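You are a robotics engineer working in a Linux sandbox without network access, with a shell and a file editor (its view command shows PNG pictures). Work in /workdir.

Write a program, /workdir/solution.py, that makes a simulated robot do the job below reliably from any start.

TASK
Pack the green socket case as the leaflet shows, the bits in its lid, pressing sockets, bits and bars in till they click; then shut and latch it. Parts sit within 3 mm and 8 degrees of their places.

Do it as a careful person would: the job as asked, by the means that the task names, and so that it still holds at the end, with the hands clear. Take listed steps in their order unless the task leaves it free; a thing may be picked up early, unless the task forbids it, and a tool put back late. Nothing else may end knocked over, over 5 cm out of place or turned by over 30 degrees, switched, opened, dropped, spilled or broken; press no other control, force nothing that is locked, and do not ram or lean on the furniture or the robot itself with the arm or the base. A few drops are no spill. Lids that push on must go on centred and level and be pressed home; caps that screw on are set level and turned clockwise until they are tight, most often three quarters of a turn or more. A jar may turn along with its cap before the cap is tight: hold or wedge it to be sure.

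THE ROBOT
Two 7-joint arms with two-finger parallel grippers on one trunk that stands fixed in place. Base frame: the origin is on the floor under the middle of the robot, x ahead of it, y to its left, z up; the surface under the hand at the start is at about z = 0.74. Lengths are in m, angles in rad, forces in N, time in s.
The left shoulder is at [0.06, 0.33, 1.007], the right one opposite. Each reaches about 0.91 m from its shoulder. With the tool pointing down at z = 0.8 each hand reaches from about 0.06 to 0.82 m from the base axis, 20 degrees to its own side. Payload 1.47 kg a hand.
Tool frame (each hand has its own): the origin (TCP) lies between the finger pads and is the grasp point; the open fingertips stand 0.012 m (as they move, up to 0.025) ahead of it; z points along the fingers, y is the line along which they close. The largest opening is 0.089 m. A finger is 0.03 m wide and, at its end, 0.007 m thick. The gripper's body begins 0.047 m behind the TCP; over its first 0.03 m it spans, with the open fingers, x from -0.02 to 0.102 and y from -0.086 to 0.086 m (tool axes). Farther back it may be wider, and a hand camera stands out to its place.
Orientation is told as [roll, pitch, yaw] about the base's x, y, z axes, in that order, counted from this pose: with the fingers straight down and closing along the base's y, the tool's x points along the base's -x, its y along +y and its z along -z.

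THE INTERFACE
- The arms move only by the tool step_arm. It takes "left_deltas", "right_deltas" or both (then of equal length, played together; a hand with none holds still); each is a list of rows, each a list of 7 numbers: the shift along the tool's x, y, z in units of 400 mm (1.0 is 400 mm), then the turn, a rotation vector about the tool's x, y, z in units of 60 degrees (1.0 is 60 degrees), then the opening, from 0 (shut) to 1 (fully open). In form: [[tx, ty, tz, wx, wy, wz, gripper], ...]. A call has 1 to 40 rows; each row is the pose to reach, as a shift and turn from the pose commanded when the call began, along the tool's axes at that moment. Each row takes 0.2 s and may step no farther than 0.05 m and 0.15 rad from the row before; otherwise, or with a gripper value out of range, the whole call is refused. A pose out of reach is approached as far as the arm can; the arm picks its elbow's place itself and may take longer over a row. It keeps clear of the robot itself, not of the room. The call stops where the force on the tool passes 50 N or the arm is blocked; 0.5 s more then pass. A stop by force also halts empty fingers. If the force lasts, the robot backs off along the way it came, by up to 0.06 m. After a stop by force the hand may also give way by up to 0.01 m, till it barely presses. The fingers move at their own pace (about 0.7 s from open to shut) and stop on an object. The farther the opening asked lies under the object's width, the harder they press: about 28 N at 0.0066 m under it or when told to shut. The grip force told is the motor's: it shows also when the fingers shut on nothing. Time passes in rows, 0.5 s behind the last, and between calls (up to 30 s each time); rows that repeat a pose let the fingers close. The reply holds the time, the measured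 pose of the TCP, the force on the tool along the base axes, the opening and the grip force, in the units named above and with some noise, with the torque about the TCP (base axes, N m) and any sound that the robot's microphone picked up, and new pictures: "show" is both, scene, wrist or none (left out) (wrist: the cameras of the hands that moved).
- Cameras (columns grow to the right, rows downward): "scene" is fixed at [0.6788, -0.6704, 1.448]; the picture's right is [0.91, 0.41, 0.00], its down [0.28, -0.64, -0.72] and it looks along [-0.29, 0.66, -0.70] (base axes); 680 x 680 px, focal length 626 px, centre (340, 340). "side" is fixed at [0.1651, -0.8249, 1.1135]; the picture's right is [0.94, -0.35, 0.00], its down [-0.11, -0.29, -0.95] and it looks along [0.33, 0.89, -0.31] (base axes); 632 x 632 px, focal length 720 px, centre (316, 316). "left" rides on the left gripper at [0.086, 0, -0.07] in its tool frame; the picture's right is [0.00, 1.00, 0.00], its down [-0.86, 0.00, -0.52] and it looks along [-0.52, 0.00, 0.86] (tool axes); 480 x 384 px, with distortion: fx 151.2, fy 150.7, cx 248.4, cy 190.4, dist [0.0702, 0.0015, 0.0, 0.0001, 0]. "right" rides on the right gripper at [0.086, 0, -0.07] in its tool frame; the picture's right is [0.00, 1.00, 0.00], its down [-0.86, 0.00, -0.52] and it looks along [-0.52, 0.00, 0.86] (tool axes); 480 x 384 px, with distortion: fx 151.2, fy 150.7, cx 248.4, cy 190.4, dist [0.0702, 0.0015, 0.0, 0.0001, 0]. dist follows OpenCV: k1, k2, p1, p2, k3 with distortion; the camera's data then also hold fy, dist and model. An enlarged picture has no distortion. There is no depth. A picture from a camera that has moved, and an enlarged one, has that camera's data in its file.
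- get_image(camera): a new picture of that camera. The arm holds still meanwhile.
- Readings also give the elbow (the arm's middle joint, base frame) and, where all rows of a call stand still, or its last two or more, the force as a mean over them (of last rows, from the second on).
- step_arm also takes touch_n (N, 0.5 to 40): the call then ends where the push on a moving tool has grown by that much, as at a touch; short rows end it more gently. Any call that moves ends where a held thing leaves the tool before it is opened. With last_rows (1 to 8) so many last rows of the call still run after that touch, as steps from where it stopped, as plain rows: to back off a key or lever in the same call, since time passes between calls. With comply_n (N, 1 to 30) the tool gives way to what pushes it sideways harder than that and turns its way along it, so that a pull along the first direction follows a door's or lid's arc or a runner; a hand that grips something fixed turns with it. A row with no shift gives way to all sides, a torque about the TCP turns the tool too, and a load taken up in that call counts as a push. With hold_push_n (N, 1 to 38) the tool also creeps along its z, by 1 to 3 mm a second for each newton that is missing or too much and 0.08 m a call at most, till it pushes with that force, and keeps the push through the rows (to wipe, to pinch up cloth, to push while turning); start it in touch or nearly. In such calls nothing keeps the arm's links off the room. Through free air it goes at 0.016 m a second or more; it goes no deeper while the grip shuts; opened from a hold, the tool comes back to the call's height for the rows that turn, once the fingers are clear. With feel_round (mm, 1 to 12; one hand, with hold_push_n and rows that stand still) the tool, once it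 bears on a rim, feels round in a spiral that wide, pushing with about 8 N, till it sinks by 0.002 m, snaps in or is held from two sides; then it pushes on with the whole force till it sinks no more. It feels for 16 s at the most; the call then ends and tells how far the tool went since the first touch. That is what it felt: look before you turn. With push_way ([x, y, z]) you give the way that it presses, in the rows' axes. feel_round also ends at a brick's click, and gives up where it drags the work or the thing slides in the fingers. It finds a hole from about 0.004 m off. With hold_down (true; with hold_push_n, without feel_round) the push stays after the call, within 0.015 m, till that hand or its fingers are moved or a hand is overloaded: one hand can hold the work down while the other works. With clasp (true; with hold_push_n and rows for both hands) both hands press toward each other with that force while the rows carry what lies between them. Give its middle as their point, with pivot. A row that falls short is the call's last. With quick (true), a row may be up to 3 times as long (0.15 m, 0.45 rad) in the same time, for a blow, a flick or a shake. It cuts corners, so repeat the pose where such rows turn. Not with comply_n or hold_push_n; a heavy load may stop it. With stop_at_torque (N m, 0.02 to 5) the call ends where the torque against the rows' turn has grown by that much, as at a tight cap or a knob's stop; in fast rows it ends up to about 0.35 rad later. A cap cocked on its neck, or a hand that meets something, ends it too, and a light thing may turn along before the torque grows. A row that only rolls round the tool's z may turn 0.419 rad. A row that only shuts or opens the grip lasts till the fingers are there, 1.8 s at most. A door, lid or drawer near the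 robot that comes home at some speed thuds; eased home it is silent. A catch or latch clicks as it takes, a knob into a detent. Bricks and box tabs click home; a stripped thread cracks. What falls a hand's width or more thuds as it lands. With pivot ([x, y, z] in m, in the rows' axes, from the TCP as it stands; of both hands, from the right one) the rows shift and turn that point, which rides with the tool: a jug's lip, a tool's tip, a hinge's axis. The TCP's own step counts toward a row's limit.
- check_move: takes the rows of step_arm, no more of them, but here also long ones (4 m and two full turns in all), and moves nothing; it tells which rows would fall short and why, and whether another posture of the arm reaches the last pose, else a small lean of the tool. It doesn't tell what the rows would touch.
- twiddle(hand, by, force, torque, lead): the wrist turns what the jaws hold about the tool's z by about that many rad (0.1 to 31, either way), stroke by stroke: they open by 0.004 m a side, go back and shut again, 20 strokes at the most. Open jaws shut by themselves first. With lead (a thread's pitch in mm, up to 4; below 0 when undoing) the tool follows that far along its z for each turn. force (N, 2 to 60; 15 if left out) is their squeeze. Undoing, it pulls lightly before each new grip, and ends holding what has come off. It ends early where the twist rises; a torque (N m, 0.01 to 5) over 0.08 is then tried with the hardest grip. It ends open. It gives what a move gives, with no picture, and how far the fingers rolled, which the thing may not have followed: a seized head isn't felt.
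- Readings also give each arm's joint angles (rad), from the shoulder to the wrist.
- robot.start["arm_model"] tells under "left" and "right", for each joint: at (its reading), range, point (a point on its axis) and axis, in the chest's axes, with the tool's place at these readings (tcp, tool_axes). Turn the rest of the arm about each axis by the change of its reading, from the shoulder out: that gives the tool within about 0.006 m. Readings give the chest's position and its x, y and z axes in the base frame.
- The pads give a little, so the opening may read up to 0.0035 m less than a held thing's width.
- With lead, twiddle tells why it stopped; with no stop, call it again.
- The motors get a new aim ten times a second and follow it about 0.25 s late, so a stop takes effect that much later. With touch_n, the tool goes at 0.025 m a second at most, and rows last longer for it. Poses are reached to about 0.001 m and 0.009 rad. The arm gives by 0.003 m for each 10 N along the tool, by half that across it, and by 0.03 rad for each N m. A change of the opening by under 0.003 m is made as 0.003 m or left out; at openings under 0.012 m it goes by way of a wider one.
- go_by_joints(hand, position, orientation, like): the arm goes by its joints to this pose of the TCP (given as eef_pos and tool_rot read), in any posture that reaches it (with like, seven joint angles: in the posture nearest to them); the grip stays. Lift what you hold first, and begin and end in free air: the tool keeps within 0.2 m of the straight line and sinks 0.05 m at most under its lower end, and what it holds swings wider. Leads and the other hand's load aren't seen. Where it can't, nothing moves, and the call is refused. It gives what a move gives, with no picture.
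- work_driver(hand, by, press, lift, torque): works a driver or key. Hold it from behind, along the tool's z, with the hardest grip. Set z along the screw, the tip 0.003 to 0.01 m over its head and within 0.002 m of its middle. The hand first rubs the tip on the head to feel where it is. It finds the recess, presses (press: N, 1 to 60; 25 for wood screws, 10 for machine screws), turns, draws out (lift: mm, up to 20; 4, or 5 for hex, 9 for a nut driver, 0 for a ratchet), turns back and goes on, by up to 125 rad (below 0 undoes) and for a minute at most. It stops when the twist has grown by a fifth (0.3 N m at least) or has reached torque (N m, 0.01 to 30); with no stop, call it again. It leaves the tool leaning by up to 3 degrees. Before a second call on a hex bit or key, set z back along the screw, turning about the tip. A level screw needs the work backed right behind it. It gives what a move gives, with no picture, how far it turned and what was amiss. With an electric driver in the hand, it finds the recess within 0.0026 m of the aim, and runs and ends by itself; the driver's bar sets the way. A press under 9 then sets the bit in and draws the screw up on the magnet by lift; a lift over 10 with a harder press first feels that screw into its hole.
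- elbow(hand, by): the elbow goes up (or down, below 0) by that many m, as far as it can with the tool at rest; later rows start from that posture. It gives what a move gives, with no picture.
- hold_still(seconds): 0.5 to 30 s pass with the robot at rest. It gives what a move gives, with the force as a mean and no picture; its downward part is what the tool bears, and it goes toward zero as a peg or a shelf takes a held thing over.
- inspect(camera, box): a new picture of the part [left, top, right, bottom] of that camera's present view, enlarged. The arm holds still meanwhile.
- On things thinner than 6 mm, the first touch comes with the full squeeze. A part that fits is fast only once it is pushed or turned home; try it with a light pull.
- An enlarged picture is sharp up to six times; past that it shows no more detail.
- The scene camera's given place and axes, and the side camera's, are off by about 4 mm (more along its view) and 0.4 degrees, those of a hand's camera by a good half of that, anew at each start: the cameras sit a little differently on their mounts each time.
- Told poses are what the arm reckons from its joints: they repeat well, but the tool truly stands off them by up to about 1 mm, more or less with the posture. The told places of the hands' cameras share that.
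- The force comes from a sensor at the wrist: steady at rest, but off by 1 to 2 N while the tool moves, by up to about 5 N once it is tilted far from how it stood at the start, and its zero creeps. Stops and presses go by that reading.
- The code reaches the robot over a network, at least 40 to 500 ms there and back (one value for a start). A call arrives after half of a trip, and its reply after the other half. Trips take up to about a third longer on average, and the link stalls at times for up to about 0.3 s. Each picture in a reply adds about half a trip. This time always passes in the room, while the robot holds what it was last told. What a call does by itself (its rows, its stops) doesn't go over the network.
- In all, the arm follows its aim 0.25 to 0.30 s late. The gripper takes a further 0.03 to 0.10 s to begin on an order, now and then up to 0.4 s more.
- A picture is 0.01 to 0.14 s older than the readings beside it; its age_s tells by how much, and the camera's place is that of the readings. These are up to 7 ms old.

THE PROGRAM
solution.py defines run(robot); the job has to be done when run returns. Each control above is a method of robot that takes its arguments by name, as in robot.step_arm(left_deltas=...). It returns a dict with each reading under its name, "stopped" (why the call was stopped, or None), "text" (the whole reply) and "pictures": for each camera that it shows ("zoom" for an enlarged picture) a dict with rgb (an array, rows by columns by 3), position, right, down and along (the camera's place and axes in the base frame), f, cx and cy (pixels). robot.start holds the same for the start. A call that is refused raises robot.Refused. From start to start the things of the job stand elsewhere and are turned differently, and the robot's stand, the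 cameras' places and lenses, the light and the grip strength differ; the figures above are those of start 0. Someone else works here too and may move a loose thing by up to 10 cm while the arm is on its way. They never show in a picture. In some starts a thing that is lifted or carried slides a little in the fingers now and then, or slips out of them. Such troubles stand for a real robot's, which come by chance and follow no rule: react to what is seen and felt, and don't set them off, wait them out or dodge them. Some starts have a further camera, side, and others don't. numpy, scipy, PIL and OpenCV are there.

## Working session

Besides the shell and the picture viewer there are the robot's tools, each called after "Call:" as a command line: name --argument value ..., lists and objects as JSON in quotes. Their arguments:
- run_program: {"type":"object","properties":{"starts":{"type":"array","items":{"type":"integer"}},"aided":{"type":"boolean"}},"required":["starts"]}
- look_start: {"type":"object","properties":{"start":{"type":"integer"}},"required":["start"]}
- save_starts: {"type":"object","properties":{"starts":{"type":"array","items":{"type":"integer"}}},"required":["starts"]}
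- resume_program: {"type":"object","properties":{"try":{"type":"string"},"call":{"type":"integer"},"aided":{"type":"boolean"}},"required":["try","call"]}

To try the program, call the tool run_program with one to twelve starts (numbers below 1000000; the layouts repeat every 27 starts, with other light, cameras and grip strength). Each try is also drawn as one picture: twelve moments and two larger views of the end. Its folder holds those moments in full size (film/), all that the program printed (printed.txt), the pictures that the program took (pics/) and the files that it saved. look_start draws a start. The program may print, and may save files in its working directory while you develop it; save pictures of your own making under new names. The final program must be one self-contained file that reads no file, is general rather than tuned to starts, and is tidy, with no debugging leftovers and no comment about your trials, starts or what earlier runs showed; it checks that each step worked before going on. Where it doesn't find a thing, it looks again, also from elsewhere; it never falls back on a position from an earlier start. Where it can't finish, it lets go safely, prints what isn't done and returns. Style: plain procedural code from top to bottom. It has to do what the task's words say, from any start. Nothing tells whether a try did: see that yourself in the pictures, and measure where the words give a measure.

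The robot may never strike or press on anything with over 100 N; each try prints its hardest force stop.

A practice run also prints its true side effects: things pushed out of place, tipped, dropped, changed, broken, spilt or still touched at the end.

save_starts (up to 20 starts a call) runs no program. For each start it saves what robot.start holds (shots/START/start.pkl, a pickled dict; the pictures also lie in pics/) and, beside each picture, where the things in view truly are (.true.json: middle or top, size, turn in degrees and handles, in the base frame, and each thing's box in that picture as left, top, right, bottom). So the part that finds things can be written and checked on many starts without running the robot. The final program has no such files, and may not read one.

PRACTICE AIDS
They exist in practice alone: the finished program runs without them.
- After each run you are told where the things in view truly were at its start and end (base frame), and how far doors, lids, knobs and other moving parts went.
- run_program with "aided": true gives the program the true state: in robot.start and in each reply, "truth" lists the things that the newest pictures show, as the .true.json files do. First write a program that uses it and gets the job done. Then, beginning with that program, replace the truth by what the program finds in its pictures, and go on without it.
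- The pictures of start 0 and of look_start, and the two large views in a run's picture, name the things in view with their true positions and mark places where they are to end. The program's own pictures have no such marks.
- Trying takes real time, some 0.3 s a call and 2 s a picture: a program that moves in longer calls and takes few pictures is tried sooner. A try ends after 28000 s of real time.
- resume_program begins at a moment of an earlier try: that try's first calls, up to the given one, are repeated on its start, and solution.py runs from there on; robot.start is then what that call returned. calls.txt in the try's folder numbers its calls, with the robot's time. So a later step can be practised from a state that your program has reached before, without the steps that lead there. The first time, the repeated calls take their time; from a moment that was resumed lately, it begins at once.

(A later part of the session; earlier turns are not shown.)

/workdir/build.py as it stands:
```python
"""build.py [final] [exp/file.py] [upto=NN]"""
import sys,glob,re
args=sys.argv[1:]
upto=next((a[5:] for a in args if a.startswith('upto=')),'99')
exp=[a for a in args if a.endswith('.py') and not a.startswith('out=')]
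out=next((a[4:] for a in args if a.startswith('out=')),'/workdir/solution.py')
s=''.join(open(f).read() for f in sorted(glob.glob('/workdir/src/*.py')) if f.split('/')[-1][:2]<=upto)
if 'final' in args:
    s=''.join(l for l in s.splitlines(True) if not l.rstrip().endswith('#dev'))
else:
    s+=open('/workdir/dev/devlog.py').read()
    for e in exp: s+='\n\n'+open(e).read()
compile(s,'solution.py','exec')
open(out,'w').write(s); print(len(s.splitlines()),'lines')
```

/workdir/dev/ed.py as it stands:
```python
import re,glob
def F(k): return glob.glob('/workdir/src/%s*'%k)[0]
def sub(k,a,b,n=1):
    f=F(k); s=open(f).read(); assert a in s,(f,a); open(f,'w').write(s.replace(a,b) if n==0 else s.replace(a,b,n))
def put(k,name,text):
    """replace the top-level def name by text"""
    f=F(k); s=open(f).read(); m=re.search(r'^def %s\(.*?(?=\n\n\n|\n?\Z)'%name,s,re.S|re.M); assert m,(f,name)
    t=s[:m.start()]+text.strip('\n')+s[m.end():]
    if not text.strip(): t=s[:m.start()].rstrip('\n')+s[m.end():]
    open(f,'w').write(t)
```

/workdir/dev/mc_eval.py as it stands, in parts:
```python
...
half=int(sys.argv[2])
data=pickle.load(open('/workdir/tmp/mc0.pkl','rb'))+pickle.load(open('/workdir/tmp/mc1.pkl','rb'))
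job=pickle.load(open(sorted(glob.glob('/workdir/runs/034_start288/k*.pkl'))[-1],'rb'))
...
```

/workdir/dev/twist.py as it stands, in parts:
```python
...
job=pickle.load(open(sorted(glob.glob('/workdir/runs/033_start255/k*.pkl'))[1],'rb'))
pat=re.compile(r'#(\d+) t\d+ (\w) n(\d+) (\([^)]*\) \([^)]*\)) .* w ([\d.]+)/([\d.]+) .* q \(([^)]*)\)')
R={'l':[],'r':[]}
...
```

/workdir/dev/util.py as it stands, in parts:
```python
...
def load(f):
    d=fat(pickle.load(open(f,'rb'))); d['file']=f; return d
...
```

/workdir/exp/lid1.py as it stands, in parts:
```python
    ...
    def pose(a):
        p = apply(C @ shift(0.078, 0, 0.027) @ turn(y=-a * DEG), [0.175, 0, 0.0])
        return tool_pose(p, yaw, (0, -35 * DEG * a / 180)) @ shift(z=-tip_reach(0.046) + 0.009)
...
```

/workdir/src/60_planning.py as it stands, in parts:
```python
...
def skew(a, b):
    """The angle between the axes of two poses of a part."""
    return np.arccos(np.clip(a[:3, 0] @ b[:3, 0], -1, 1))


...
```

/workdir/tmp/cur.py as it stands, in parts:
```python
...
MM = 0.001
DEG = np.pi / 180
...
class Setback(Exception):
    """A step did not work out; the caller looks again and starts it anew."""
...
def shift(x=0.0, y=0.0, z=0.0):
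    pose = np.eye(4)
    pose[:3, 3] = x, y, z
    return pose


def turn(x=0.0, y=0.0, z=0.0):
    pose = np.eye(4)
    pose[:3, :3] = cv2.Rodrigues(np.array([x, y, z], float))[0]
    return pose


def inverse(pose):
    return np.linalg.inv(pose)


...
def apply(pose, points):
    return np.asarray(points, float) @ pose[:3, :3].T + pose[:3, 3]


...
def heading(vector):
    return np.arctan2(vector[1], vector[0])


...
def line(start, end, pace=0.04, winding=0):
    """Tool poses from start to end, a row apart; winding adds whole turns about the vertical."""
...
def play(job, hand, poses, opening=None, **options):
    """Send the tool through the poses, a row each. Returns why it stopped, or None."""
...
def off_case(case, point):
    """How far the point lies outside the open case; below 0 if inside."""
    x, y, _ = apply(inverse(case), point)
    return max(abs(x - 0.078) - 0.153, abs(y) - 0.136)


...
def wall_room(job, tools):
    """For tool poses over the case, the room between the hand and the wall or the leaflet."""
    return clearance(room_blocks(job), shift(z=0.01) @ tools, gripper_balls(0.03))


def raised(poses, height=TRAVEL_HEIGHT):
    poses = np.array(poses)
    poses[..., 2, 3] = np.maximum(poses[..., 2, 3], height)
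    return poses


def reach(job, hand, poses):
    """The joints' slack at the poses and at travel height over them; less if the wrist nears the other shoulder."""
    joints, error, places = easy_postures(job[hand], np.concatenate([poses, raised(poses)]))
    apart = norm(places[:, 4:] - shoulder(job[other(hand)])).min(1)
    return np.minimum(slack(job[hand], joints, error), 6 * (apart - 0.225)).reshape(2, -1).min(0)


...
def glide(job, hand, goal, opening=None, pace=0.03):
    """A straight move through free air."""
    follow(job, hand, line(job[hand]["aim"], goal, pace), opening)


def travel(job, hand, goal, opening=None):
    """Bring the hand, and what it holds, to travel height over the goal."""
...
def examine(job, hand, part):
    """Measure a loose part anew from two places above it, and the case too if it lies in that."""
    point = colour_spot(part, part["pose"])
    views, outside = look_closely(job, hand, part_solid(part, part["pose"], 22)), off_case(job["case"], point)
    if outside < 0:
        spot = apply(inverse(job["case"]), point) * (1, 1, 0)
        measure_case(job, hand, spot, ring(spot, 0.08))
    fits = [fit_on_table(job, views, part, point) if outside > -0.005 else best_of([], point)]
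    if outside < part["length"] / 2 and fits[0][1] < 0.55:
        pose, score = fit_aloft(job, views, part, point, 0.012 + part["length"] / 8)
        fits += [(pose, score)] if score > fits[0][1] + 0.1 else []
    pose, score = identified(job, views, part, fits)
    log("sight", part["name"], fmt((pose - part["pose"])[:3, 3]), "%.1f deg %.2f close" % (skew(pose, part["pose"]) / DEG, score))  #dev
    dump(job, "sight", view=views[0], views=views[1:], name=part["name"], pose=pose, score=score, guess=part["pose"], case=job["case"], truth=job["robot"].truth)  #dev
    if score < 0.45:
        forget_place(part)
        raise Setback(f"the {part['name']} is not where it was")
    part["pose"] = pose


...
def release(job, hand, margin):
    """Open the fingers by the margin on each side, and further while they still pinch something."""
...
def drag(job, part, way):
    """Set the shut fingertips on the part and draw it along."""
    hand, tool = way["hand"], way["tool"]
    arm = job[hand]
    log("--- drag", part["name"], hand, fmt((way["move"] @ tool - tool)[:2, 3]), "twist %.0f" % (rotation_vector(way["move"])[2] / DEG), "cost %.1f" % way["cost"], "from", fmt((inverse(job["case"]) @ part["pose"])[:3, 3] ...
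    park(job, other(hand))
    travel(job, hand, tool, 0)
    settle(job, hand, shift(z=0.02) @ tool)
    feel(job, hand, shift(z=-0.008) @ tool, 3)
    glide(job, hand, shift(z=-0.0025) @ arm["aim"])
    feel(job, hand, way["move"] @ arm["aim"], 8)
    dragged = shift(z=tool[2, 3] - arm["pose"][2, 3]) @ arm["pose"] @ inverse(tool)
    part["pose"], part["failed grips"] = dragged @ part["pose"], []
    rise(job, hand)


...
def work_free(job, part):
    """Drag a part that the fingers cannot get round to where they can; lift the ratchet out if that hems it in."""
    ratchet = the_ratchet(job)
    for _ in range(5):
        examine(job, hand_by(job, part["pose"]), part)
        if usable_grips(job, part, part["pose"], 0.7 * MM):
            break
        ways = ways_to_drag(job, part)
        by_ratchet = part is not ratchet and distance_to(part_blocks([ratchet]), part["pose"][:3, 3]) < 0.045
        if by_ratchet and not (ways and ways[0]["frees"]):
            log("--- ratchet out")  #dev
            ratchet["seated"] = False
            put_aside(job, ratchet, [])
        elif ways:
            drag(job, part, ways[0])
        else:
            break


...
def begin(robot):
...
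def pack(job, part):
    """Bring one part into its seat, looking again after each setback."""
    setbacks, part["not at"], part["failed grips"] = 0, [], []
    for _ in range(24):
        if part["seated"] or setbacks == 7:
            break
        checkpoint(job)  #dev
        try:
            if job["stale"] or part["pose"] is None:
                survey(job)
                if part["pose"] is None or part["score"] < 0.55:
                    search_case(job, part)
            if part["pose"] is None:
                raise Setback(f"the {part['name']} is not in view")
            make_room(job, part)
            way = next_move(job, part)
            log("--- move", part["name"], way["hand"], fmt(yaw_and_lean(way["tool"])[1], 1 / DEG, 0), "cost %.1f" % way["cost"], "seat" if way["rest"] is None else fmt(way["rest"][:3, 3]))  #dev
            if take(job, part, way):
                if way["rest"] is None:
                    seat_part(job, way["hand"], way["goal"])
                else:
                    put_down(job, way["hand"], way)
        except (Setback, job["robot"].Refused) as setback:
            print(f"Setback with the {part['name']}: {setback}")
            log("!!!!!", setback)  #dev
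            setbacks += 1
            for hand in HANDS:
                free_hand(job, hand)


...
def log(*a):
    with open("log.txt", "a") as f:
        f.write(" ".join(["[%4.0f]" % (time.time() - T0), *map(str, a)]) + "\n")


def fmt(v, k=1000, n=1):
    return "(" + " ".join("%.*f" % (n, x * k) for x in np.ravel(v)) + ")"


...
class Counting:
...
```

```bash
cd /workdir && cat > exp/drop2.py <<'EOF'


real_seat_part = seat_part
DROP = np.random.default_rng(int(time.time() * 1e6) % 10000019)


def seat_part(job, hand, goal):
    arm = job[hand]
    part = arm["part"]
    mode = part.pop("drop", None)
    if not mode:
        return real_seat_part(job, hand, goal)
    ways = [pose for pose in line(arm["aim"], raised(goal), 0.005) if off_case(job["case"], pose[:3, 3]) < 0]
    spot = ways[DROP.integers(len(ways))]
    for _ in range(20 if mode == "hard" else 0):
        x, y, yaw = HARD[part["kind"]][DROP.integers(len(HARD[part["kind"]]))]
        now = goal @ arm["hold"]
        want = apply(job["case"], (x * MM, y * MM, 0.055 if part["kind"] == "socket" else 0.047))
        twist = 0 if part["kind"] == "socket" else heading(job["case"][:, 0]) + yaw * DEG - heading(now[:, 0])
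        tool = shift(*want) @ turn(z=twist) @ shift(*-now[:3, 3]) @ goal
        if reach(job, hand, tool[None])[0] > 0.15 and wall_room(job, tool[None])[0] > 0.015:
            spot = tool
            break
    travel(job, hand, spot)
    glide(job, hand, spot, pace=0.015)
    held = inverse(job["case"]) @ arm["pose"] @ arm["hold"]
    log("DROP", mode, part["name"], fmt(held[:3, 3]), fmt(held[:3, 0], 1, 2))
    release(job, hand, 0.003)
    play(job, hand, [arm["aim"]] * 5)
    part["last at"] = arm["pose"][:3, 3]
    raise Setback("dropped")


def print(*a):
    pass


def run(robot):
    job = begin(Counting(robot))
    parts = job["parts"]
    for i, mode in [(DROP.integers(3, 8), "hard"), (9, "hard"), (11, "hard"), (12, "hard"), (13, "hard"), (14, "free"), (17, "hard")]:
        parts[i]["drop"] = mode
    for part in parts[:15] + parts[17:]:
        pack(job, part)
        log("RESULT", part["name"], part["seated"])


EOF
python3 - <<'EOF'
import pickle,numpy as np
d=pickle.load(open('tmp/mc0.pkl','rb'))+pickle.load(open('tmp/mc1.pkl','rb'))
hard=[0,2,10,15,16,30,32,40,46,48,53,56,63,66,71,74,76,83,85,86,87,92,96,98,126,134,138,141,142,143,146,147,148,149,154,157,168,172,178,181,188,189,190,193,194]
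H={'socket':[],'bar':[],'bit':[(-24,-121,0)]*3}
for n in hard:
    i,p=d[n]; H['socket' if i<8 else 'bar' if i<10 else 'bit'].append((round(p[0,3]*1000),round(p[1,3]*1000),round(np.degrees(np.arctan2(p[1,0],p[0,0])))))
open('exp/drop2.py','a').write('HARD = %r\n'%H)
import sys; sys.path.insert(0,'/workdir/dev')
from ed import *
sub('55','''"%.1f deg %.2f close" % (skew(pose, part["pose"]) / DEG, score))  #dev''','''"%.1f deg %.2f close" % (skew(pose, part["pose"]) / DEG, score), fmt((inverse(job["case"]) @ pose)[:3, 3]), fmt((inverse(job["case"]) @ pose)[:3, 0], 1, 2))  #dev''')
sub('90','''"cost %.1f" % way["cost"], "seat" if''','''"cost %.1f room %.1f open %.0f/%.0f" % (way["cost"], way["room"] / MM, way["opening"] / MM, way["width"] / MM), "seat" if''')
EOF
python3 build.py exp/drop2.py && python3 dev/check.py
```

```text
2505 lines
checked
```

Call:
run_program --starts '[0,1,3,4,8,10,11,18]'

```text
start 0: the program ran to its end; ended at 3541 s after 2457 calls; force stops 0; side effects: none; picture: runs/035_start0/film.png
truly, at the start (base frame, m): green socket case middle [0.447, 0.04, 0.753], turned -88.0 degrees; large ratchet middle [0.607, -0.206, 0.753], turned -93.0 degrees; ten millimetre socket middle [0.329, 0.154, 0.748], turned 67.0 degrees; eleven millimetre socket middle [0.393, 0.301, 0.749], turned -73.0 degrees; twelve millimetre socket middle [0.674, 0.356, 0.749], turned 118.0 degrees; thirteen millimetre socket middle [0.468, 0.422, 0.75], turned 18.0 degrees; fourteen millimetre socket middle [0.717, 0.12, 0.75], turned -100.0 degrees; fifteen millimetre socket middle [0.544, 0.35, 0.751], turned -51.0 degrees; seventeen millimetre socket middle [0.443, 0.289, 0.752], turned -118.0 degrees; nineteen millimetre socket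 middle [0.36, 0.247, 0.755], turned 79.0 degrees; red bit socket middle [0.437, -0.341, 0.749], turned 49.0 degrees; orange bit socket middle [0.481, -0.194, 0.749], turned -36.0 degrees; yellow bit socket middle [0.348, -0.167, 0.749], turned 112.0 degrees; green bit socket middle [0.532, -0.361, 0.749], turned 130.0 degrees; blue bit socket middle [0.458, -0.256, 0.749], turned 56.0 degrees; purple bit socket middle [0.375, -0.347, 0.749], turned -4.0 degrees
truly, at the end (base frame, m): green socket case middle [0.444, 0.036, 0.753], turned -87.0 degrees; large ratchet middle [0.41, -0.176, 0.753], turned -148.0 degrees; ten millimetre socket middle [0.486, 0.149, 0.76], turned -77.0 degrees; eleven millimetre socket middle [0.488, 0.119, 0.76], turned -113.0 degrees; twelve millimetre socket middle [0.49, 0.088, 0.76], turned -60.0 degrees; thirteen millimetre socket middle [0.492, 0.057, 0.76], turned 172.0 degrees; fourteen millimetre socket middle [0.493, 0.026, 0.76], turned 175.0 degrees; fifteen millimetre socket middle [0.495, -0.005, 0.76], turned 49.0 degrees; seventeen millimetre socket middle [0.497, -0.036, 0.76], turned -145.0 degrees; nineteen millimetre socket middle [0.499, -0.068, 0.76], turned 83.0 degrees; red bit socket middle [0.595, 0.15, 0.757], turned 94.0 degrees; orange bit socket middle [0.597, 0.115, 0.757], turned 95.0 degrees; yellow bit socket middle [0.599, 0.08, 0.757], turned 95.0 degrees; green bit socket middle [0.601, 0.045, 0.757], turned 94.0 degrees; blue bit socket middle [0.458, -0.256, 0.749], turned 56.0 degrees; purple bit socket middle [0.375, -0.347, 0.749], turned -4.0 degrees

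start 1: the program ran to its end; ended at 4928 s after 3265 calls; force stops 0; side effects: none; picture: runs/035_start1/film.png
truly, at the start (base frame, m): green socket case middle [0.488, 0.05, 0.753], turned -90.0 degrees; large ratchet middle [0.66, -0.282, 0.753], turned -94.0 degrees; ten millimetre socket middle [0.507, 0.253, 0.748], turned 87.0 degrees; eleven millimetre socket middle [0.529, 0.409, 0.749], turned -31.0 degrees; twelve millimetre socket middle [0.801, 0.352, 0.749], turned 35.0 degrees; thirteen millimetre socket middle [0.39, 0.402, 0.75], turned -84.0 degrees; fourteen millimetre socket middle [0.768, 0.298, 0.75], turned 145.0 degrees; fifteen millimetre socket middle [0.491, 0.303, 0.751], turned -75.0 degrees; seventeen millimetre socket middle [0.42, 0.246, 0.752], turned -122.0 degrees; nineteen millimetre socket middle [0.576, 0.347, 0.755], turned -37.0 degrees; red bit socket middle [0.594, -0.146, 0.749], turned -50.0 degrees; orange bit socket middle [0.411, -0.214, 0.749], turned -62.0 degrees; yellow bit socket middle [0.397, -0.128, 0.749], turned -99.0 degrees; green bit socket middle [0.55, -0.338, 0.749], turned -63.0 degrees; blue bit socket middle [0.48, -0.212, 0.749], turned -105.0 degrees; purple bit socket middle [0.385, 0.012, 0.749], turned -172.0 degrees
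truly, at the end (base frame, m): green socket case middle [0.485, 0.05, 0.753], turned -89.0 degrees; large ratchet middle [0.433, 0.086, 0.769], turned -90.0 degrees; ten millimetre socket middle [0.532, 0.16, 0.76], turned -91.0 degrees; eleven millimetre socket middle [0.533, 0.13, 0.76], turned 179.0 degrees; twelve millimetre socket middle [0.533, 0.1, 0.76], turned 94.0 degrees; thirteen millimetre socket middle [0.533, 0.069, 0.76], turned 96.0 degrees; fourteen millimetre socket middle [0.534, 0.038, 0.76], turned -5.0 degrees; fifteen millimetre socket middle [0.534, 0.007, 0.76], turned 106.0 degrees; seventeen millimetre socket middle [0.535, -0.025, 0.761], turned 57.0 degrees; nineteen millimetre socket middle [0.546, -0.065, 0.762], turned 26.0 degrees; red bit socket middle [0.641, 0.157, 0.757], turned -90.0 degrees; orange bit socket middle [0.642, 0.122, 0.757], turned -89.0 degrees; yellow bit socket middle [0.642, 0.087, 0.757], turned 90.0 degrees; green bit socket middle [0.643, 0.052, 0.757], turned 92.0 degrees; blue bit socket middle [0.48, -0.212, 0.749], turned -105.0 degrees; purple bit socket middle [0.385, 0.012, 0.749], turned -172.0 degrees

start 3: the program ran to its end; ended at 3097 s after 2267 calls; force stops 2, the hardest at 50 N; side effects: none; picture: runs/035_start3/film.png
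truly, at the start (base frame, m): green socket case middle [0.495, 0.105, 0.753], turned -94.0 degrees; large ratchet middle [0.681, -0.173, 0.753], turned -90.0 degrees; ten millimetre socket middle [0.685, 0.358, 0.748], turned 43.0 degrees; eleven millimetre socket middle [0.467, 0.316, 0.749], turned -82.0 degrees; twelve millimetre socket middle [0.776, 0.064, 0.749], turned 19.0 degrees; thirteen millimetre socket middle [0.373, 0.358, 0.75], turned 35.0 degrees; fourteen millimetre socket middle [0.609, 0.354, 0.75], turned 110.0 degrees; fifteen millimetre socket middle [0.793, 0.406, 0.751], turned -144.0 degrees; seventeen millimetre socket middle [0.552, 0.366, 0.752], turned 171.0 degrees; nineteen millimetre socket middle [0.772, 0.256, 0.755], turned 51.0 degrees; red bit socket middle [0.38, 0.134, 0.749], turned -172.0 degrees; orange bit socket middle [0.406, -0.182, 0.749], turned -1.0 degrees; yellow bit socket middle [0.539, -0.164, 0.749], turned -32.0 degrees; green bit socket middle [0.537, -0.286, 0.749], turned 127.0 degrees; blue bit socket middle [0.38, 0.067, 0.749], turned -11.0 degrees; purple bit socket middle [0.479, -0.137, 0.749], turned -137.0 degrees
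truly, at the end (base frame, m): green socket case middle [0.492, 0.105, 0.753], turned -94.0 degrees; large ratchet middle [0.446, 0.102, 0.759], turned -94.0 degrees; ten millimetre socket middle [0.548, 0.211, 0.76], turned -142.0 degrees; eleven millimetre socket middle [0.546, 0.181, 0.76], turned 96.0 degrees; twelve millimetre socket middle [0.543, 0.151, 0.761], turned 165.0 degrees; thirteen millimetre socket middle [0.541, 0.12, 0.76], turned -91.0 degrees; fourteen millimetre socket middle [0.54, 0.089, 0.76], turned -74.0 degrees; fifteen millimetre socket middle [0.538, 0.058, 0.76], turned 31.0 degrees; seventeen millimetre socket middle [0.535, 0.026, 0.76], turned 48.0 degrees; nineteen millimetre socket middle [0.533, -0.005, 0.76], turned 39.0 degrees; red bit socket middle [0.656, 0.199, 0.757], turned 87.0 degrees; orange bit socket middle [0.654, 0.164, 0.757], turned 88.0 degrees; yellow bit socket middle [0.651, 0.129, 0.757], turned 86.0 degrees; green bit socket middle [0.649, 0.094, 0.757], turned 87.0 degrees; blue bit socket middle [0.38, 0.067, 0.749], turned -11.0 degrees; purple bit socket middle [0.479, -0.137, 0.749], turned -137.0 degrees

start 4: the program ran to its end; ended at 8257 s after 4703 calls; force stops 0; side effects: none; picture: runs/035_start4/film.png
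truly, at the start (base frame, m): green socket case middle [0.491, -0.016, 0.753], turned -88.0 degrees; large ratchet middle [0.664, -0.298, 0.753], turned -91.0 degrees; ten millimetre socket middle [0.593, 0.252, 0.748], turned -69.0 degrees; eleven millimetre socket middle [0.66, 0.241, 0.749], turned -57.0 degrees; twelve millimetre socket middle [0.628, 0.34, 0.749], turned -86.0 degrees; thirteen millimetre socket middle [0.383, 0.093, 0.75], turned 89.0 degrees; fourteen millimetre socket middle [0.431, 0.166, 0.75], turned -12.0 degrees; fifteen millimetre socket middle [0.671, 0.174, 0.751], turned 154.0 degrees; seventeen millimetre socket middle [0.555, 0.183, 0.752], turned 132.0 degrees; nineteen millimetre socket middle [0.684, 0.34, 0.755], turned -123.0 degrees; red bit socket middle [0.457, -0.292, 0.749], turned 35.0 degrees; orange bit socket middle [0.618, -0.165, 0.749], turned 89.0 degrees; yellow bit socket middle [0.455, -0.203, 0.749], turned 160.0 degrees; green bit socket middle [0.505, -0.375, 0.749], turned 132.0 degrees; blue bit socket middle [0.417, -0.38, 0.749], turned 155.0 degrees; purple bit socket middle [0.531, -0.259, 0.749], turned 81.0 degrees
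truly, at the end (base frame, m): green socket case middle [0.491, -0.017, 0.753], turned -87.0 degrees; large ratchet middle [0.441, 0.193, 0.753], turned -147.0 degrees; ten millimetre socket middle [0.534, 0.095, 0.76], turned 113.0 degrees; eleven millimetre socket middle [0.535, 0.065, 0.76], turned 70.0 degrees; twelve millimetre socket middle [0.537, 0.034, 0.76], turned 95.0 degrees; thirteen millimetre socket middle [0.538, 0.004, 0.76], turned -123.0 degrees; fourteen millimetre socket middle [0.54, -0.027, 0.76], turned 169.0 degrees; fifteen millimetre socket middle [0.541, -0.058, 0.76], turned -90.0 degrees; seventeen millimetre socket middle [0.543, -0.09, 0.76], turned -103.0 degrees; nineteen millimetre socket middle [0.544, -0.122, 0.76], turned -120.0 degrees; red bit socket middle [0.461, -0.139, 0.754], turned -86.0 degrees; orange bit socket middle [0.644, 0.061, 0.757], turned -170.0 degrees; yellow bit socket middle [0.646, 0.026, 0.757], turned 91.0 degrees; green bit socket middle [0.648, -0.009, 0.757], turned 91.0 degrees; blue bit socket middle [0.417, -0.38, 0.749], turned 155.0 degrees; purple bit socket middle [0.531, -0.259, 0.749], turned 81.0 degrees

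start 8: the program ran to its end; ended at 5628 s after 3544 calls; force stops 2, the hardest at 50 N; side effects: none; picture: runs/035_start8/film.png
truly, at the start (base frame, m): green socket case middle [0.45, -0.04, 0.753], turned -87.0 degrees; large ratchet middle [0.629, -0.316, 0.753], turned -95.0 degrees; ten millimetre socket middle [0.482, 0.245, 0.748], turned -149.0 degrees; eleven millimetre socket middle [0.614, 0.201, 0.749], turned -86.0 degrees; twelve millimetre socket middle [0.508, 0.14, 0.749], turned -72.0 degrees; thirteen millimetre socket middle [0.493, 0.299, 0.75], turned -119.0 degrees; fourteen millimetre socket middle [0.722, 0.085, 0.75], turned -44.0 degrees; fifteen millimetre socket middle [0.358, 0.174, 0.751], turned 172.0 degrees; seventeen millimetre socket middle [0.703, 0.168, 0.752], turned 51.0 degrees; nineteen millimetre socket middle [0.395, 0.227, 0.755], turned 116.0 degrees; red bit socket middle [0.435, -0.377, 0.749], turned 55.0 degrees; orange bit socket middle [0.501, -0.41, 0.749], turned -31.0 degrees; yellow bit socket middle [0.409, -0.323, 0.749], turned -81.0 degrees; green bit socket middle [0.495, -0.228, 0.749], turned -65.0 degrees; blue bit socket middle [0.335, -0.191, 0.749], turned -175.0 degrees; purple bit socket middle [0.406, -0.269, 0.749], turned -156.0 degrees
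truly, at the end (base frame, m): green socket case middle [0.449, -0.04, 0.753], turned -87.0 degrees; large ratchet middle [0.404, -0.049, 0.759], turned -87.0 degrees; ten millimetre socket middle [0.492, 0.072, 0.76], turned -87.0 degrees; eleven millimetre socket middle [0.493, 0.042, 0.76], turned 95.0 degrees; twelve millimetre socket middle [0.495, 0.011, 0.76], turned 89.0 degrees; thirteen millimetre socket middle [0.496, -0.019, 0.76], turned 63.0 degrees; fourteen millimetre socket middle [0.498, -0.05, 0.76], turned 170.0 degrees; fifteen millimetre socket middle [0.5, -0.081, 0.76], turned 54.0 degrees; seventeen millimetre socket middle [0.501, -0.113, 0.76], turned -125.0 degrees; nineteen millimetre socket middle [0.514, -0.153, 0.762], turned -29.0 degrees; red bit socket middle [0.601, 0.073, 0.757], turned 92.0 degrees; orange bit socket middle [0.603, 0.038, 0.757], turned -89.0 degrees; yellow bit socket middle [0.605, 0.003, 0.757], turned 93.0 degrees; green bit socket middle [0.606, -0.032, 0.757], turned -84.0 degrees; blue bit socket middle [0.335, -0.191, 0.749], turned -175.0 degrees; purple bit socket middle [0.406, -0.269, 0.749], turned -156.0 degrees

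start 10: the program ran to its end; ended at 5334 s after 3594 calls; force stops 1, the hardest at 50 N; side effects: socket set leaflet was pushed out of place; picture: runs/035_start10/film.png
truly, at the start (base frame, m): green socket case middle [0.505, 0.076, 0.753], turned -93.0 degrees; large ratchet middle [0.643, -0.387, 0.753], turned 86.0 degrees; ten millimetre socket middle [0.656, 0.341, 0.748], turned -88.0 degrees; eleven millimetre socket middle [0.606, 0.314, 0.749], turned -85.0 degrees; twelve millimetre socket middle [0.387, 0.077, 0.749], turned -44.0 degrees; thirteen millimetre socket middle [0.384, -0.006, 0.75], turned -142.0 degrees; fourteen millimetre socket middle [0.446, 0.298, 0.75], turned -29.0 degrees; fifteen millimetre socket middle [0.647, 0.262, 0.751], turned 93.0 degrees; seventeen millimetre socket middle [0.562, 0.274, 0.752], turned -85.0 degrees; nineteen millimetre socket middle [0.518, 0.314, 0.755], turned -88.0 degrees; red bit socket middle [0.378, -0.335, 0.749], turned -107.0 degrees; orange bit socket middle [0.675, -0.117, 0.749], turned 104.0 degrees; yellow bit socket middle [0.581, -0.194, 0.749], turned 105.0 degrees; green bit socket middle [0.572, -0.286, 0.749], turned 66.0 degrees; blue bit socket middle [0.42, -0.119, 0.749], turned 160.0 degrees; purple bit socket middle [0.42, -0.194, 0.749], turned 137.0 degrees
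truly, at the end (base frame, m): green socket case middle [0.384, -0.248, 0.763], turned 2.0 degrees; large ratchet middle [0.458, 0.288, 0.753], turned -153.0 degrees; ten millimetre socket middle [0.274, -0.203, 0.74], turned -177.0 degrees; eleven millimetre socket middle [0.304, -0.202, 0.748], turned -177.0 degrees; twelve millimetre socket middle [0.333, -0.201, 0.756], turned -132.0 degrees; thirteen millimetre socket middle [0.363, -0.2, 0.764], turned 158.0 degrees; fourteen millimetre socket middle [0.393, -0.199, 0.772], turned -2.0 degrees; fifteen millimetre socket middle [0.423, -0.198, 0.781], turned 4.0 degrees; seventeen millimetre socket middle [0.453, -0.197, 0.789], turned -173.0 degrees; nineteen millimetre socket middle [0.483, -0.196, 0.798], turned 3.0 degrees; red bit socket middle [0.277, -0.094, 0.737], turned -178.0 degrees; orange bit socket middle [0.311, -0.093, 0.747], turned -178.0 degrees; yellow bit socket middle [0.344, -0.091, 0.756], turned -178.0 degrees; green bit socket middle [0.378, -0.09, 0.765], turned -178.0 degrees; blue bit socket middle [0.415, -0.207, 0.749], turned -153.0 degrees; purple bit socket middle [0.586, -0.271, 0.749], turned 137.0 degrees

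start 11: the program ran to its end; ended at 3560 s after 2398 calls; force stops 0; side effects: none; picture: runs/035_start11/film.png
truly, at the start (base frame, m): green socket case middle [0.496, -0.053, 0.753], turned -92.0 degrees; large ratchet middle [0.671, -0.342, 0.753], turned 90.0 degrees; ten millimetre socket middle [0.813, 0.093, 0.748], turned -111.0 degrees; eleven millimetre socket middle [0.613, 0.131, 0.749], turned -157.0 degrees; twelve millimetre socket middle [0.797, -0.019, 0.749], turned 102.0 degrees; thirteen millimetre socket middle [0.458, 0.158, 0.75], turned 115.0 degrees; fourteen millimetre socket middle [0.659, 0.117, 0.75], turned 86.0 degrees; fifteen millimetre socket middle [0.485, 0.33, 0.751], turned 142.0 degrees; seventeen millimetre socket middle [0.387, 0.31, 0.752], turned 119.0 degrees; nineteen millimetre socket middle [0.422, 0.231, 0.755], turned -99.0 degrees; red bit socket middle [0.381, -0.105, 0.749], turned -21.0 degrees; orange bit socket middle [0.52, -0.299, 0.749], turned -57.0 degrees; yellow bit socket middle [0.411, -0.239, 0.749], turned 103.0 degrees; green bit socket middle [0.603, -0.246, 0.749], turned 31.0 degrees; blue bit socket middle [0.413, -0.304, 0.749], turned 141.0 degrees; purple bit socket middle [0.542, -0.234, 0.749], turned -1.0 degrees
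truly, at the end (base frame, m): green socket case middle [0.494, -0.052, 0.753], turned -92.0 degrees; large ratchet middle [0.457, 0.16, 0.753], turned -151.0 degrees; ten millimetre socket middle [0.546, 0.056, 0.76], turned 67.0 degrees; eleven millimetre socket middle [0.545, 0.026, 0.76], turned 50.0 degrees; twelve millimetre socket middle [0.544, -0.005, 0.76], turned -81.0 degrees; thirteen millimetre socket middle [0.543, -0.035, 0.76], turned 2.0 degrees; fourteen millimetre socket middle [0.542, -0.066, 0.76], turned -95.0 degrees; fifteen millimetre socket middle [0.541, -0.098, 0.76], turned -101.0 degrees; seventeen millimetre socket middle [0.541, -0.129, 0.76], turned -90.0 degrees; nineteen millimetre socket middle [0.54, -0.161, 0.76], turned -101.0 degrees; red bit socket middle [0.654, 0.048, 0.757], turned -61.0 degrees; orange bit socket middle [0.653, 0.013, 0.757], turned 88.0 degrees; yellow bit socket middle [0.653, -0.022, 0.757], turned -93.0 degrees; green bit socket middle [0.652, -0.057, 0.757], turned 41.0 degrees; blue bit socket middle [0.413, -0.304, 0.749], turned 141.0 degrees; purple bit socket middle [0.542, -0.234, 0.749], turned -1.0 degrees

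start 18: the program ran to its end; ended at 7446 s after 5089 calls; force stops 2, the hardest at 50 N; side effects: socket set leaflet was pushed out of place; picture: runs/035_start18/film.png
truly, at the start (base frame, m): green socket case middle [0.516, -0.043, 0.753], turned -87.0 degrees; large ratchet middle [0.628, -0.317, 0.753], turned -92.0 degrees; ten millimetre socket middle [0.617, 0.264, 0.748], turned -116.0 degrees; eleven millimetre socket middle [0.343, 0.275, 0.749], turned -54.0 degrees; twelve millimetre socket middle [0.439, 0.339, 0.749], turned -94.0 degrees; thirteen millimetre socket middle [0.468, 0.25, 0.75], turned -50.0 degrees; fourteen millimetre socket middle [0.465, 0.151, 0.75], turned 111.0 degrees; fifteen millimetre socket middle [0.376, 0.357, 0.751], turned -48.0 degrees; seventeen millimetre socket middle [0.418, 0.17, 0.752], turned -6.0 degrees; nineteen millimetre socket middle [0.39, 0.054, 0.755], turned 120.0 degrees; red bit socket middle [0.506, -0.464, 0.749], turned 110.0 degrees; orange bit socket middle [0.395, -0.436, 0.749], turned 25.0 degrees; yellow bit socket middle [0.318, -0.332, 0.749], turned -1.0 degrees; green bit socket middle [0.369, -0.245, 0.749], turned -172.0 degrees; blue bit socket middle [0.424, -0.232, 0.749], turned -54.0 degrees; purple bit socket middle [0.372, -0.351, 0.749], turned -1.0 degrees
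truly, at the end (base frame, m): green socket case middle [0.439, -0.205, 0.753], turned -63.0 degrees; large ratchet middle [0.488, 0.113, 0.753], turned -89.0 degrees; ten millimetre socket middle [0.434, -0.085, 0.76], turned 93.0 degrees; eleven millimetre socket middle [0.447, -0.112, 0.76], turned -177.0 degrees; twelve millimetre socket middle [0.461, -0.139, 0.76], turned 114.0 degrees; thirteen millimetre socket middle [0.474, -0.167, 0.76], turned 123.0 degrees; fourteen millimetre socket middle [0.488, -0.195, 0.76], turned -170.0 degrees; fifteen millimetre socket middle [0.502, -0.222, 0.76], turned -172.0 degrees; seventeen millimetre socket middle [0.516, -0.251, 0.76], turned -98.0 degrees; nineteen millimetre socket middle [0.531, -0.279, 0.76], turned 142.0 degrees; red bit socket middle [0.462, -0.329, 0.754], turned -59.0 degrees; orange bit socket middle [0.549, -0.072, 0.757], turned 117.0 degrees; yellow bit socket middle [0.565, -0.103, 0.757], turned -64.0 degrees; green bit socket middle [0.494, -0.271, 0.754], turned 48.0 degrees; blue bit socket middle [0.601, -0.352, 0.749], turned -25.0 degrees; purple bit socket middle [0.372, -0.351, 0.749], turned -1.0 degrees
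```

```bash
cd /workdir; cat > dev/drops.sh <<'EOF'
# drops.sh RUN : per drop, counts
python3 - "$@" <<'PY'
import sys,re
for run in sys.argv[1:]:
    cur=None; call=0
    for l in open('/workdir/runs/%s/log.txt'%run):
        m=re.search(r'#(\d+)',l)
        if m: call=int(m.group(1))
        if 'DROP' in l: cur={'t':l.split('DROP')[1].strip(),'c':call,'drag':0,'set':0,'R':0,'search':0}
        elif cur:
            cur['drag']+='--- drag' in l; cur['set']+='!!!!!' in l; cur['R']+='ratchet out' in l; cur['search']+='] search' in l
        if 'RESULT' in l:
            if cur: print(run[9:],'#%d-%d'%(cur['c'],call),re.sub(r'\.\d(?=[ )])','',cur['t']),'d%d R%d s%d x%d'%(cur['drag'],cur['R'],cur['search'],cur['set']-1),l.split()[-1])
            elif 'False' in l: print(run[9:],call,l.strip())
            cur=None
PY
EOF
bash dev/drops.sh $(cd runs; ls -d 035_*)
```

```text
0 #384-500 hard 15 mm socket (112 -60 55) (-0.00 0.00 1.00) d0 R0 s1 x0 True
0 #641-752 hard short bar (110 90 46) (0.28 -0.96 0.00) d0 R0 s1 x0 True
0 #801-936 hard red bit (-20 -12 47) (0.28 0.96 -0.00) d2 R0 s1 x0 True
0 #946-1371 hard orange bit (16 69 46) (-0.42 -0.91 -0.00) d23 R0 s1 x0 True
0 #1381-2042 hard yellow bit (-24 -121 47) (1.00 0.00 0.00) d19 R1 s1 x0 True
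0 #2052-2279 free green bit (139 -73 75) (0.99 0.11 -0.00) d5 R0 s2 x0 True
0 #2291-2457 hard white bit (101 -18 47) (-0.45 0.89 -0.00) d1 R0 s1 x0 True
1 #427-1542 hard 19 mm socket (50 -90 55) (-0.00 0.00 1.00) d0 R0 s150 x6 False
1 #1584-1687 hard short bar (105 -60 47) (-0.12 0.99 -0.00) d0 R0 s1 x0 True
1 #1721-2402 hard red bit (-15 40 46) (0.68 -0.73 0.00) d20 R1 s3 x4 True
1 #2412-2597 hard orange bit (109 16 47) (0.24 -0.97 0.00) d0 R0 s2 x1 True
1 #2608-2882 hard yellow bit (16 -31 46) (-0.54 0.84 -0.00) d10 R0 s1 x0 True
1 #2894-3038 free green bit (143 -47 74) (0.94 -0.33 0.00) d2 R0 s2 x0 True
1 #3050-3265 hard white bit (-27 -116 46) (-0.17 -0.99 0.00) d0 R0 s1 x1 True
10 #276-376 hard 14 mm socket (50 -91 55) (-0.00 -0.00 1.00) d0 R0 s1 x0 True
10 #620-815 hard short bar (96 64 47) (0.61 0.79 0.00) d1 R0 s2 x1 True
10 #866-991 hard red bit (97 -99 46) (-0.69 0.72 0.00) d0 R0 s1 x0 True
10 #1016-1186 hard orange bit (27 37 47) (0.26 -0.97 -0.00) d5 R0 s1 x0 True
10 #1214-1954 hard yellow bit (-36 105 47) (0.76 -0.65 0.00) d39 R1 s2 x1 True
10 #1982-2074 free green bit (125 -68 75) (0.99 -0.11 -0.00) d0 R0 s1 x0 True
10 #2142-3594 hard white bit (-23 -120 46) (1.00 0.00 -0.00) d44 R0 s35 x5 False
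11 #274-393 hard 13 mm socket (97 -39 54) (0.00 -0.00 1.00) d1 R0 s1 x0 True
11 #630-866 hard short bar (12 107 46) (0.54 -0.84 -0.00) d0 R0 s2 x2 True
11 #902-1056 hard red bit (108 15 47) (0.24 -0.97 0.00) d1 R0 s1 x0 True
11 #1068-1394 hard orange bit (-16 40 47) (0.68 -0.73 -0.00) d9 R0 s1 x0 True
11 #1404-1795 hard yellow bit (211 91 46) (0.34 -0.94 -0.00) d0 R0 s50 x1 True
11 #1807-1959 free green bit (130 -109 75) (0.84 -0.54 -0.00) d3 R0 s1 x0 True
11 #1969-2398 hard white bit (-16 40 46) (0.68 -0.73 0.00) d4 R1 s2 x1 True
18 #348-475 hard 14 mm socket (98 -40 55) (0.00 0.00 1.00) d1 R0 s1 x0 True
18 #662-841 hard short bar (104 -59 47) (-0.12 0.99 -0.00) d1 R0 s1 x1 True
18 #902-3382 hard red bit (-23 -120 46) (1.00 -0.00 0.00) d114 R1 s1 x0 False
18 #3392-3509 hard orange bit (-24 -120 46) (1.00 0.00 -0.00) d0 R0 s1 x0 True
18 #3572-3695 hard yellow bit (108 15 46) (0.24 -0.97 -0.00) d0 R0 s1 x0 True
18 #3705-4956 free green bit (1 -101 75) (0.64 0.77 -0.00) d40 R0 s6 x6 False
18 #4965-5089 hard white bit (-31 13 46) (-0.53 -0.85 -0.00) d0 R0 s1 x0 True
3 #439-731 hard 19 mm socket (206 111 54) (0.00 -0.00 1.00) d0 R0 s25 x0 True
3 #771-1461 hard short bar (62 50 47) (-0.03 1.00 0.00) d29 R0 s1 x6 False
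3 #1514-1744 hard red bit (-27 -117 47) (-0.17 -0.98 -0.00) d0 R0 s25 x0 True
3 #1754-1879 hard orange bit (-20 12 46) (0.21 0.98 0.00) d1 R0 s1 x0 True
3 #1889-2025 hard yellow bit (110 12 47) (0.43 0.90 0.00) d1 R0 s4 x0 True
3 #2053-2165 free green bit (137 -111 74) (0.93 0.36 -0.00) d0 R0 s1 x0 True
3 #2177-2267 hard white bit (96 -100 46) (-0.70 0.72 -0.00) d0 R0 s0 x6 False
4 #493-690 hard 15 mm socket (99 116 54) (-0.00 0.00 1.00) d1 R0 s2 x1 True
4 #828-1441 hard short bar (13 34 47) (-0.10 0.99 0.00) d29 R0 s2 x1 True
4 #1492-3927 hard red bit (-35 -119 47) (-0.99 -0.14 0.00) d109 R1 s1 x0 False
4 #3953-4081 hard orange bit (100 -86 46) (-0.38 -0.93 0.00) d1 R0 s1 x0 True
4 #4092-4295 hard yellow bit (101 40 46) (0.12 0.99 0.00) d1 R0 s1 x1 True
4 #4307-4432 free green bit (133 -50 74) (1.00 0.09 0.00) d0 R0 s4 x0 True
4 #4443-4703 hard white bit (110 11 47) (0.44 0.90 -0.00) d4 R0 s1 x0 True
8 #571-1648 hard 19 mm socket (49 -91 54) (0.00 0.00 1.00) d0 R0 s150 x6 False
8 #1682-2403 hard short bar (63 50 47) (-0.03 1.00 0.00) d21 R0 s1 x0 False
8 #2437-2572 hard red bit (-19 -12 47) (0.27 0.96 -0.00) d1 R0 s1 x0 True
8 #2584-2770 hard orange bit (99 46 47) (-0.43 -0.90 0.00) d4 R0 s3 x0 True
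8 #2782-3216 hard yellow bit (-15 40 47) (0.68 -0.73 -0.00) d14 R0 s1 x0 True
8 #3229-3416 free green bit (91 -98 74) (0.13 -0.99 0.00) d1 R0 s1 x0 True
8 #3427-3544 hard white bit (10 52 47) (-0.64 -0.77 0.00) d0 R0 s1 x0 True
```

```bash
cd /workdir && cat > dev/kk.sh <<'EOF'
# kk.sh RUN FROM TO [pattern] [max] : key lines with call numbers
python3 - "$@" <<'PY'
import sys,re
run,a,b=sys.argv[1],int(sys.argv[2]),int(sys.argv[3]); pat=sys.argv[4] if len(sys.argv)>4 else '.'; mx=int(sys.argv[5]) if len(sys.argv)>5 else 60
call=0;n=0
for l in open('/workdir/runs/%s/log.txt'%run):
    m=re.search(r' #(\d+) t',l)
    if m: call=int(m.group(1)); continue
    if a<=call<=b and re.search(pat,l) and n<mx:
        n+=1; print(call,re.sub(r'(?<=\d)\.\d(?=[ )])','',l[7:].strip()).replace(' mm socket','').replace(' deg','').replace(' close','')[:130])
PY
EOF
bash dev/kk.sh 035_start10 2142 3600 'drag|!!!|survey|draw|move' 70
```

```text
2144 !!!!! dropped
2189 survey (503 77 740) []
2203 --- drag white bit left (-13 0) twist 0 cost 87 from (-20 -122 12) (1.00 -0.05 -0.06)
2222 --- drag white bit left (-13 0) twist 0 cost 86 from (-20 -122 15) (1.00 -0.06 0.03)
2241 --- drag white bit left (-13 0) twist 0 cost 86 from (-20 -122 14) (1.00 -0.05 -0.03)
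2260 --- drag white bit left (-2 -1) twist 0 cost 87 from (-20 -122 13) (1.00 -0.06 0.01)
2279 --- drag white bit left (-13 0) twist 0 cost 87 from (-20 -122 13) (1.00 -0.06 -0.06)
2291 --- move white bit left (0 17) cost 6 room 0 open 29/17 (568 -128 748)
2305 --- drag white bit left (-13 0) twist 0 cost 86 from (-20 -123 14) (1.00 -0.05 -0.00)
2324 --- drag white bit left (-13 0) twist 0 cost 86 from (-20 -122 15) (1.00 -0.06 0.03)
2343 --- drag white bit left (-13 0) twist 0 cost 86 from (-20 -122 14) (1.00 -0.06 -0.00)
2362 --- drag white bit left (2 -1) twist 0 cost 87 from (-20 -122 13) (1.00 -0.05 -0.04)
2381 --- drag white bit left (-2 -1) twist 0 cost 86 from (-20 -122 14) (1.00 -0.05 -0.00)
2393 --- move white bit left (-0 20) cost 6 room 0 open 29/17 (584 -128 748)
2407 --- drag white bit left (-13 0) twist 0 cost 86 from (-20 -122 13) (1.00 -0.06 -0.03)
2426 --- drag white bit left (-13 0) twist 0 cost 86 from (-20 -122 14) (1.00 -0.06 -0.04)
2447 --- drag white bit left (-13 0) twist 0 cost 86 from (-20 -122 14) (1.00 -0.05 -0.01)
2466 --- drag white bit left (-13 0) twist 0 cost 86 from (-20 -122 14) (1.00 -0.07 -0.03)
2485 --- drag white bit left (-13 0) twist 0 cost 86 from (-20 -122 14) (1.00 -0.05 -0.01)
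2498 --- move white bit left (0 -0) cost 4 room -0 open 29/17 seat
2512 --- drag white bit left (-13 0) twist 0 cost 86 from (-20 -122 15) (1.00 -0.05 -0.03)
2531 --- drag white bit left (-13 0) twist 0 cost 86 from (-20 -122 14) (1.00 -0.07 0.03)
2550 --- drag white bit left (-13 0) twist 0 cost 86 from (-20 -122 14) (1.00 -0.06 -0.02)
2569 --- drag white bit left (-13 0) twist 0 cost 86 from (-21 -122 13) (0.99 -0.08 -0.08)
2588 --- drag white bit left (-13 0) twist 0 cost 87 from (-20 -122 13) (1.00 -0.07 -0.05)
2600 --- move white bit left (0 -3) cost 5 room -1 open 29/17 seat
2616 --- drag white bit left (-13 0) twist 0 cost 87 from (-20 -122 12) (1.00 -0.08 0.00)
2635 --- drag white bit left (-13 0) twist 0 cost 87 from (-20 -122 13) (1.00 -0.05 -0.03)
2654 --- drag white bit left (-13 0) twist 0 cost 86 from (-20 -122 15) (1.00 -0.07 -0.01)
2673 --- drag white bit left (-13 0) twist 0 cost 87 from (-20 -122 14) (1.00 -0.08 -0.06)
2692 --- drag white bit left (-13 0) twist 0 cost 86 from (-20 -122 14) (1.00 -0.07 -0.03)
2704 --- move white bit left (0 -1) cost 6 room -2 open 29/17 seat
2715 !!!!! the fingers met something over the white bit
2760 survey (502 77 740) []
2774 --- drag white bit left (-13 0) twist 0 cost 87 from (-20 -122 11) (1.00 -0.06 -0.06)
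2793 --- drag white bit left (-13 0) twist 0 cost 87 from (-20 -122 13) (0.99 -0.09 0.05)
2812 --- drag white bit left (-2 -1) twist 0 cost 7 from (-20 -123 15) (1.00 -0.07 -0.01)
2831 --- drag white bit left (-13 0) twist 0 cost 86 from (-20 -123 14) (1.00 -0.08 -0.01)
2851 --- drag white bit left (-13 0) twist 0 cost 87 from (-20 -122 14) (1.00 -0.08 0.01)
2863 --- move white bit left (-0 20) cost 7 room -0 open 29/17 (584 -144 748)
2877 --- drag white bit left (-13 0) twist 0 cost 87 from (-20 -122 13) (1.00 -0.08 -0.00)
2896 --- drag white bit left (-13 0) twist 0 cost 87 from (-20 -122 13) (1.00 -0.08 0.02)
2915 --- drag white bit left (-13 0) twist 0 cost 86 from (-21 -123 13) (1.00 -0.08 -0.06)
2934 --- drag white bit left (-13 0) twist 0 cost 87 from (-20 -122 14) (1.00 -0.08 0.01)
2953 --- drag white bit left (-13 0) twist 0 cost 86 from (-20 -122 13) (0.99 -0.08 -0.07)
2965 --- move white bit left (0 31) cost 7 room -0 open 29/17 (584 -144 748)
2982 !!!!! the fingers did not on the white bit
2991 --- drag white bit left (2 -1) twist 0 cost 6 from (-20 -122 11) (1.00 -0.03 0.02)
3010 --- move white bit right (0 -22) cost 5 room 1 open 29/17 (568 -128 748)
3039 --- move white bit left (0 0) cost 0 room 6 open 29/17 seat
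3049 !!!!! the left hand was stopped: stopped in row 3 (left hand): the held thing left the tool; the commanded pose is now the measure
3102 survey (541 -55 740) []
3155 --- draw 0.022
3173 --- drag white bit left (0 -1) twist 11 cost 3 from (-15 -123 20) (0.96 -0.19 0.20)
3192 --- drag white bit left (-2 -1) twist 0 cost 6 from (-16 -122 14) (1.00 -0.02 -0.00)
3211 --- drag white bit left (5 21) twist -87 cost 7 from (-16 -122 14) (1.00 -0.05 0.00)
3230 --- drag white bit left (-1 -1) twist 19 cost 6 from (-15 -121 14) (0.94 -0.32 -0.06)
3249 --- drag white bit left (0 -2) twist 9 cost 6 from (-16 -121 13) (0.99 -0.15 -0.01)
3261 --- move white bit right (-0 -36) cost 6 room 2 open 29/17 (664 -256 748)
3281 --- drag white bit left (4 1) twist -85 cost 7 from (-16 -121 15) (1.00 -0.08 -0.03)
3300 --- drag white bit left (5 20) twist -85 cost 7 from (-15 -122 14) (1.00 -0.09 0.01)
3319 --- drag white bit left (-0 -0) twist 19 cost 6 from (-16 -122 14) (0.95 -0.32 0.04)
3341 --- move white bit right (-0 -21) cost 7 room 1 open 29/17 (664 -256 748)
3368 !!!!! there is no bare table where the part was to be put down
3423 survey (386 -247 740) ['blue bit']
3551 --- move white bit right (0 -35) cost 4 room 6 open 19/7 (584 -96 748)
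3565 --- move white bit right (0 -35) cost 5 room 6 open 19/7 (584 -96 748)
3578 --- move white bit left (-0 55) cost 4 room 6 open 19/7 (584 -96 748)
3590 !!!!! the white bit is not where it was
```

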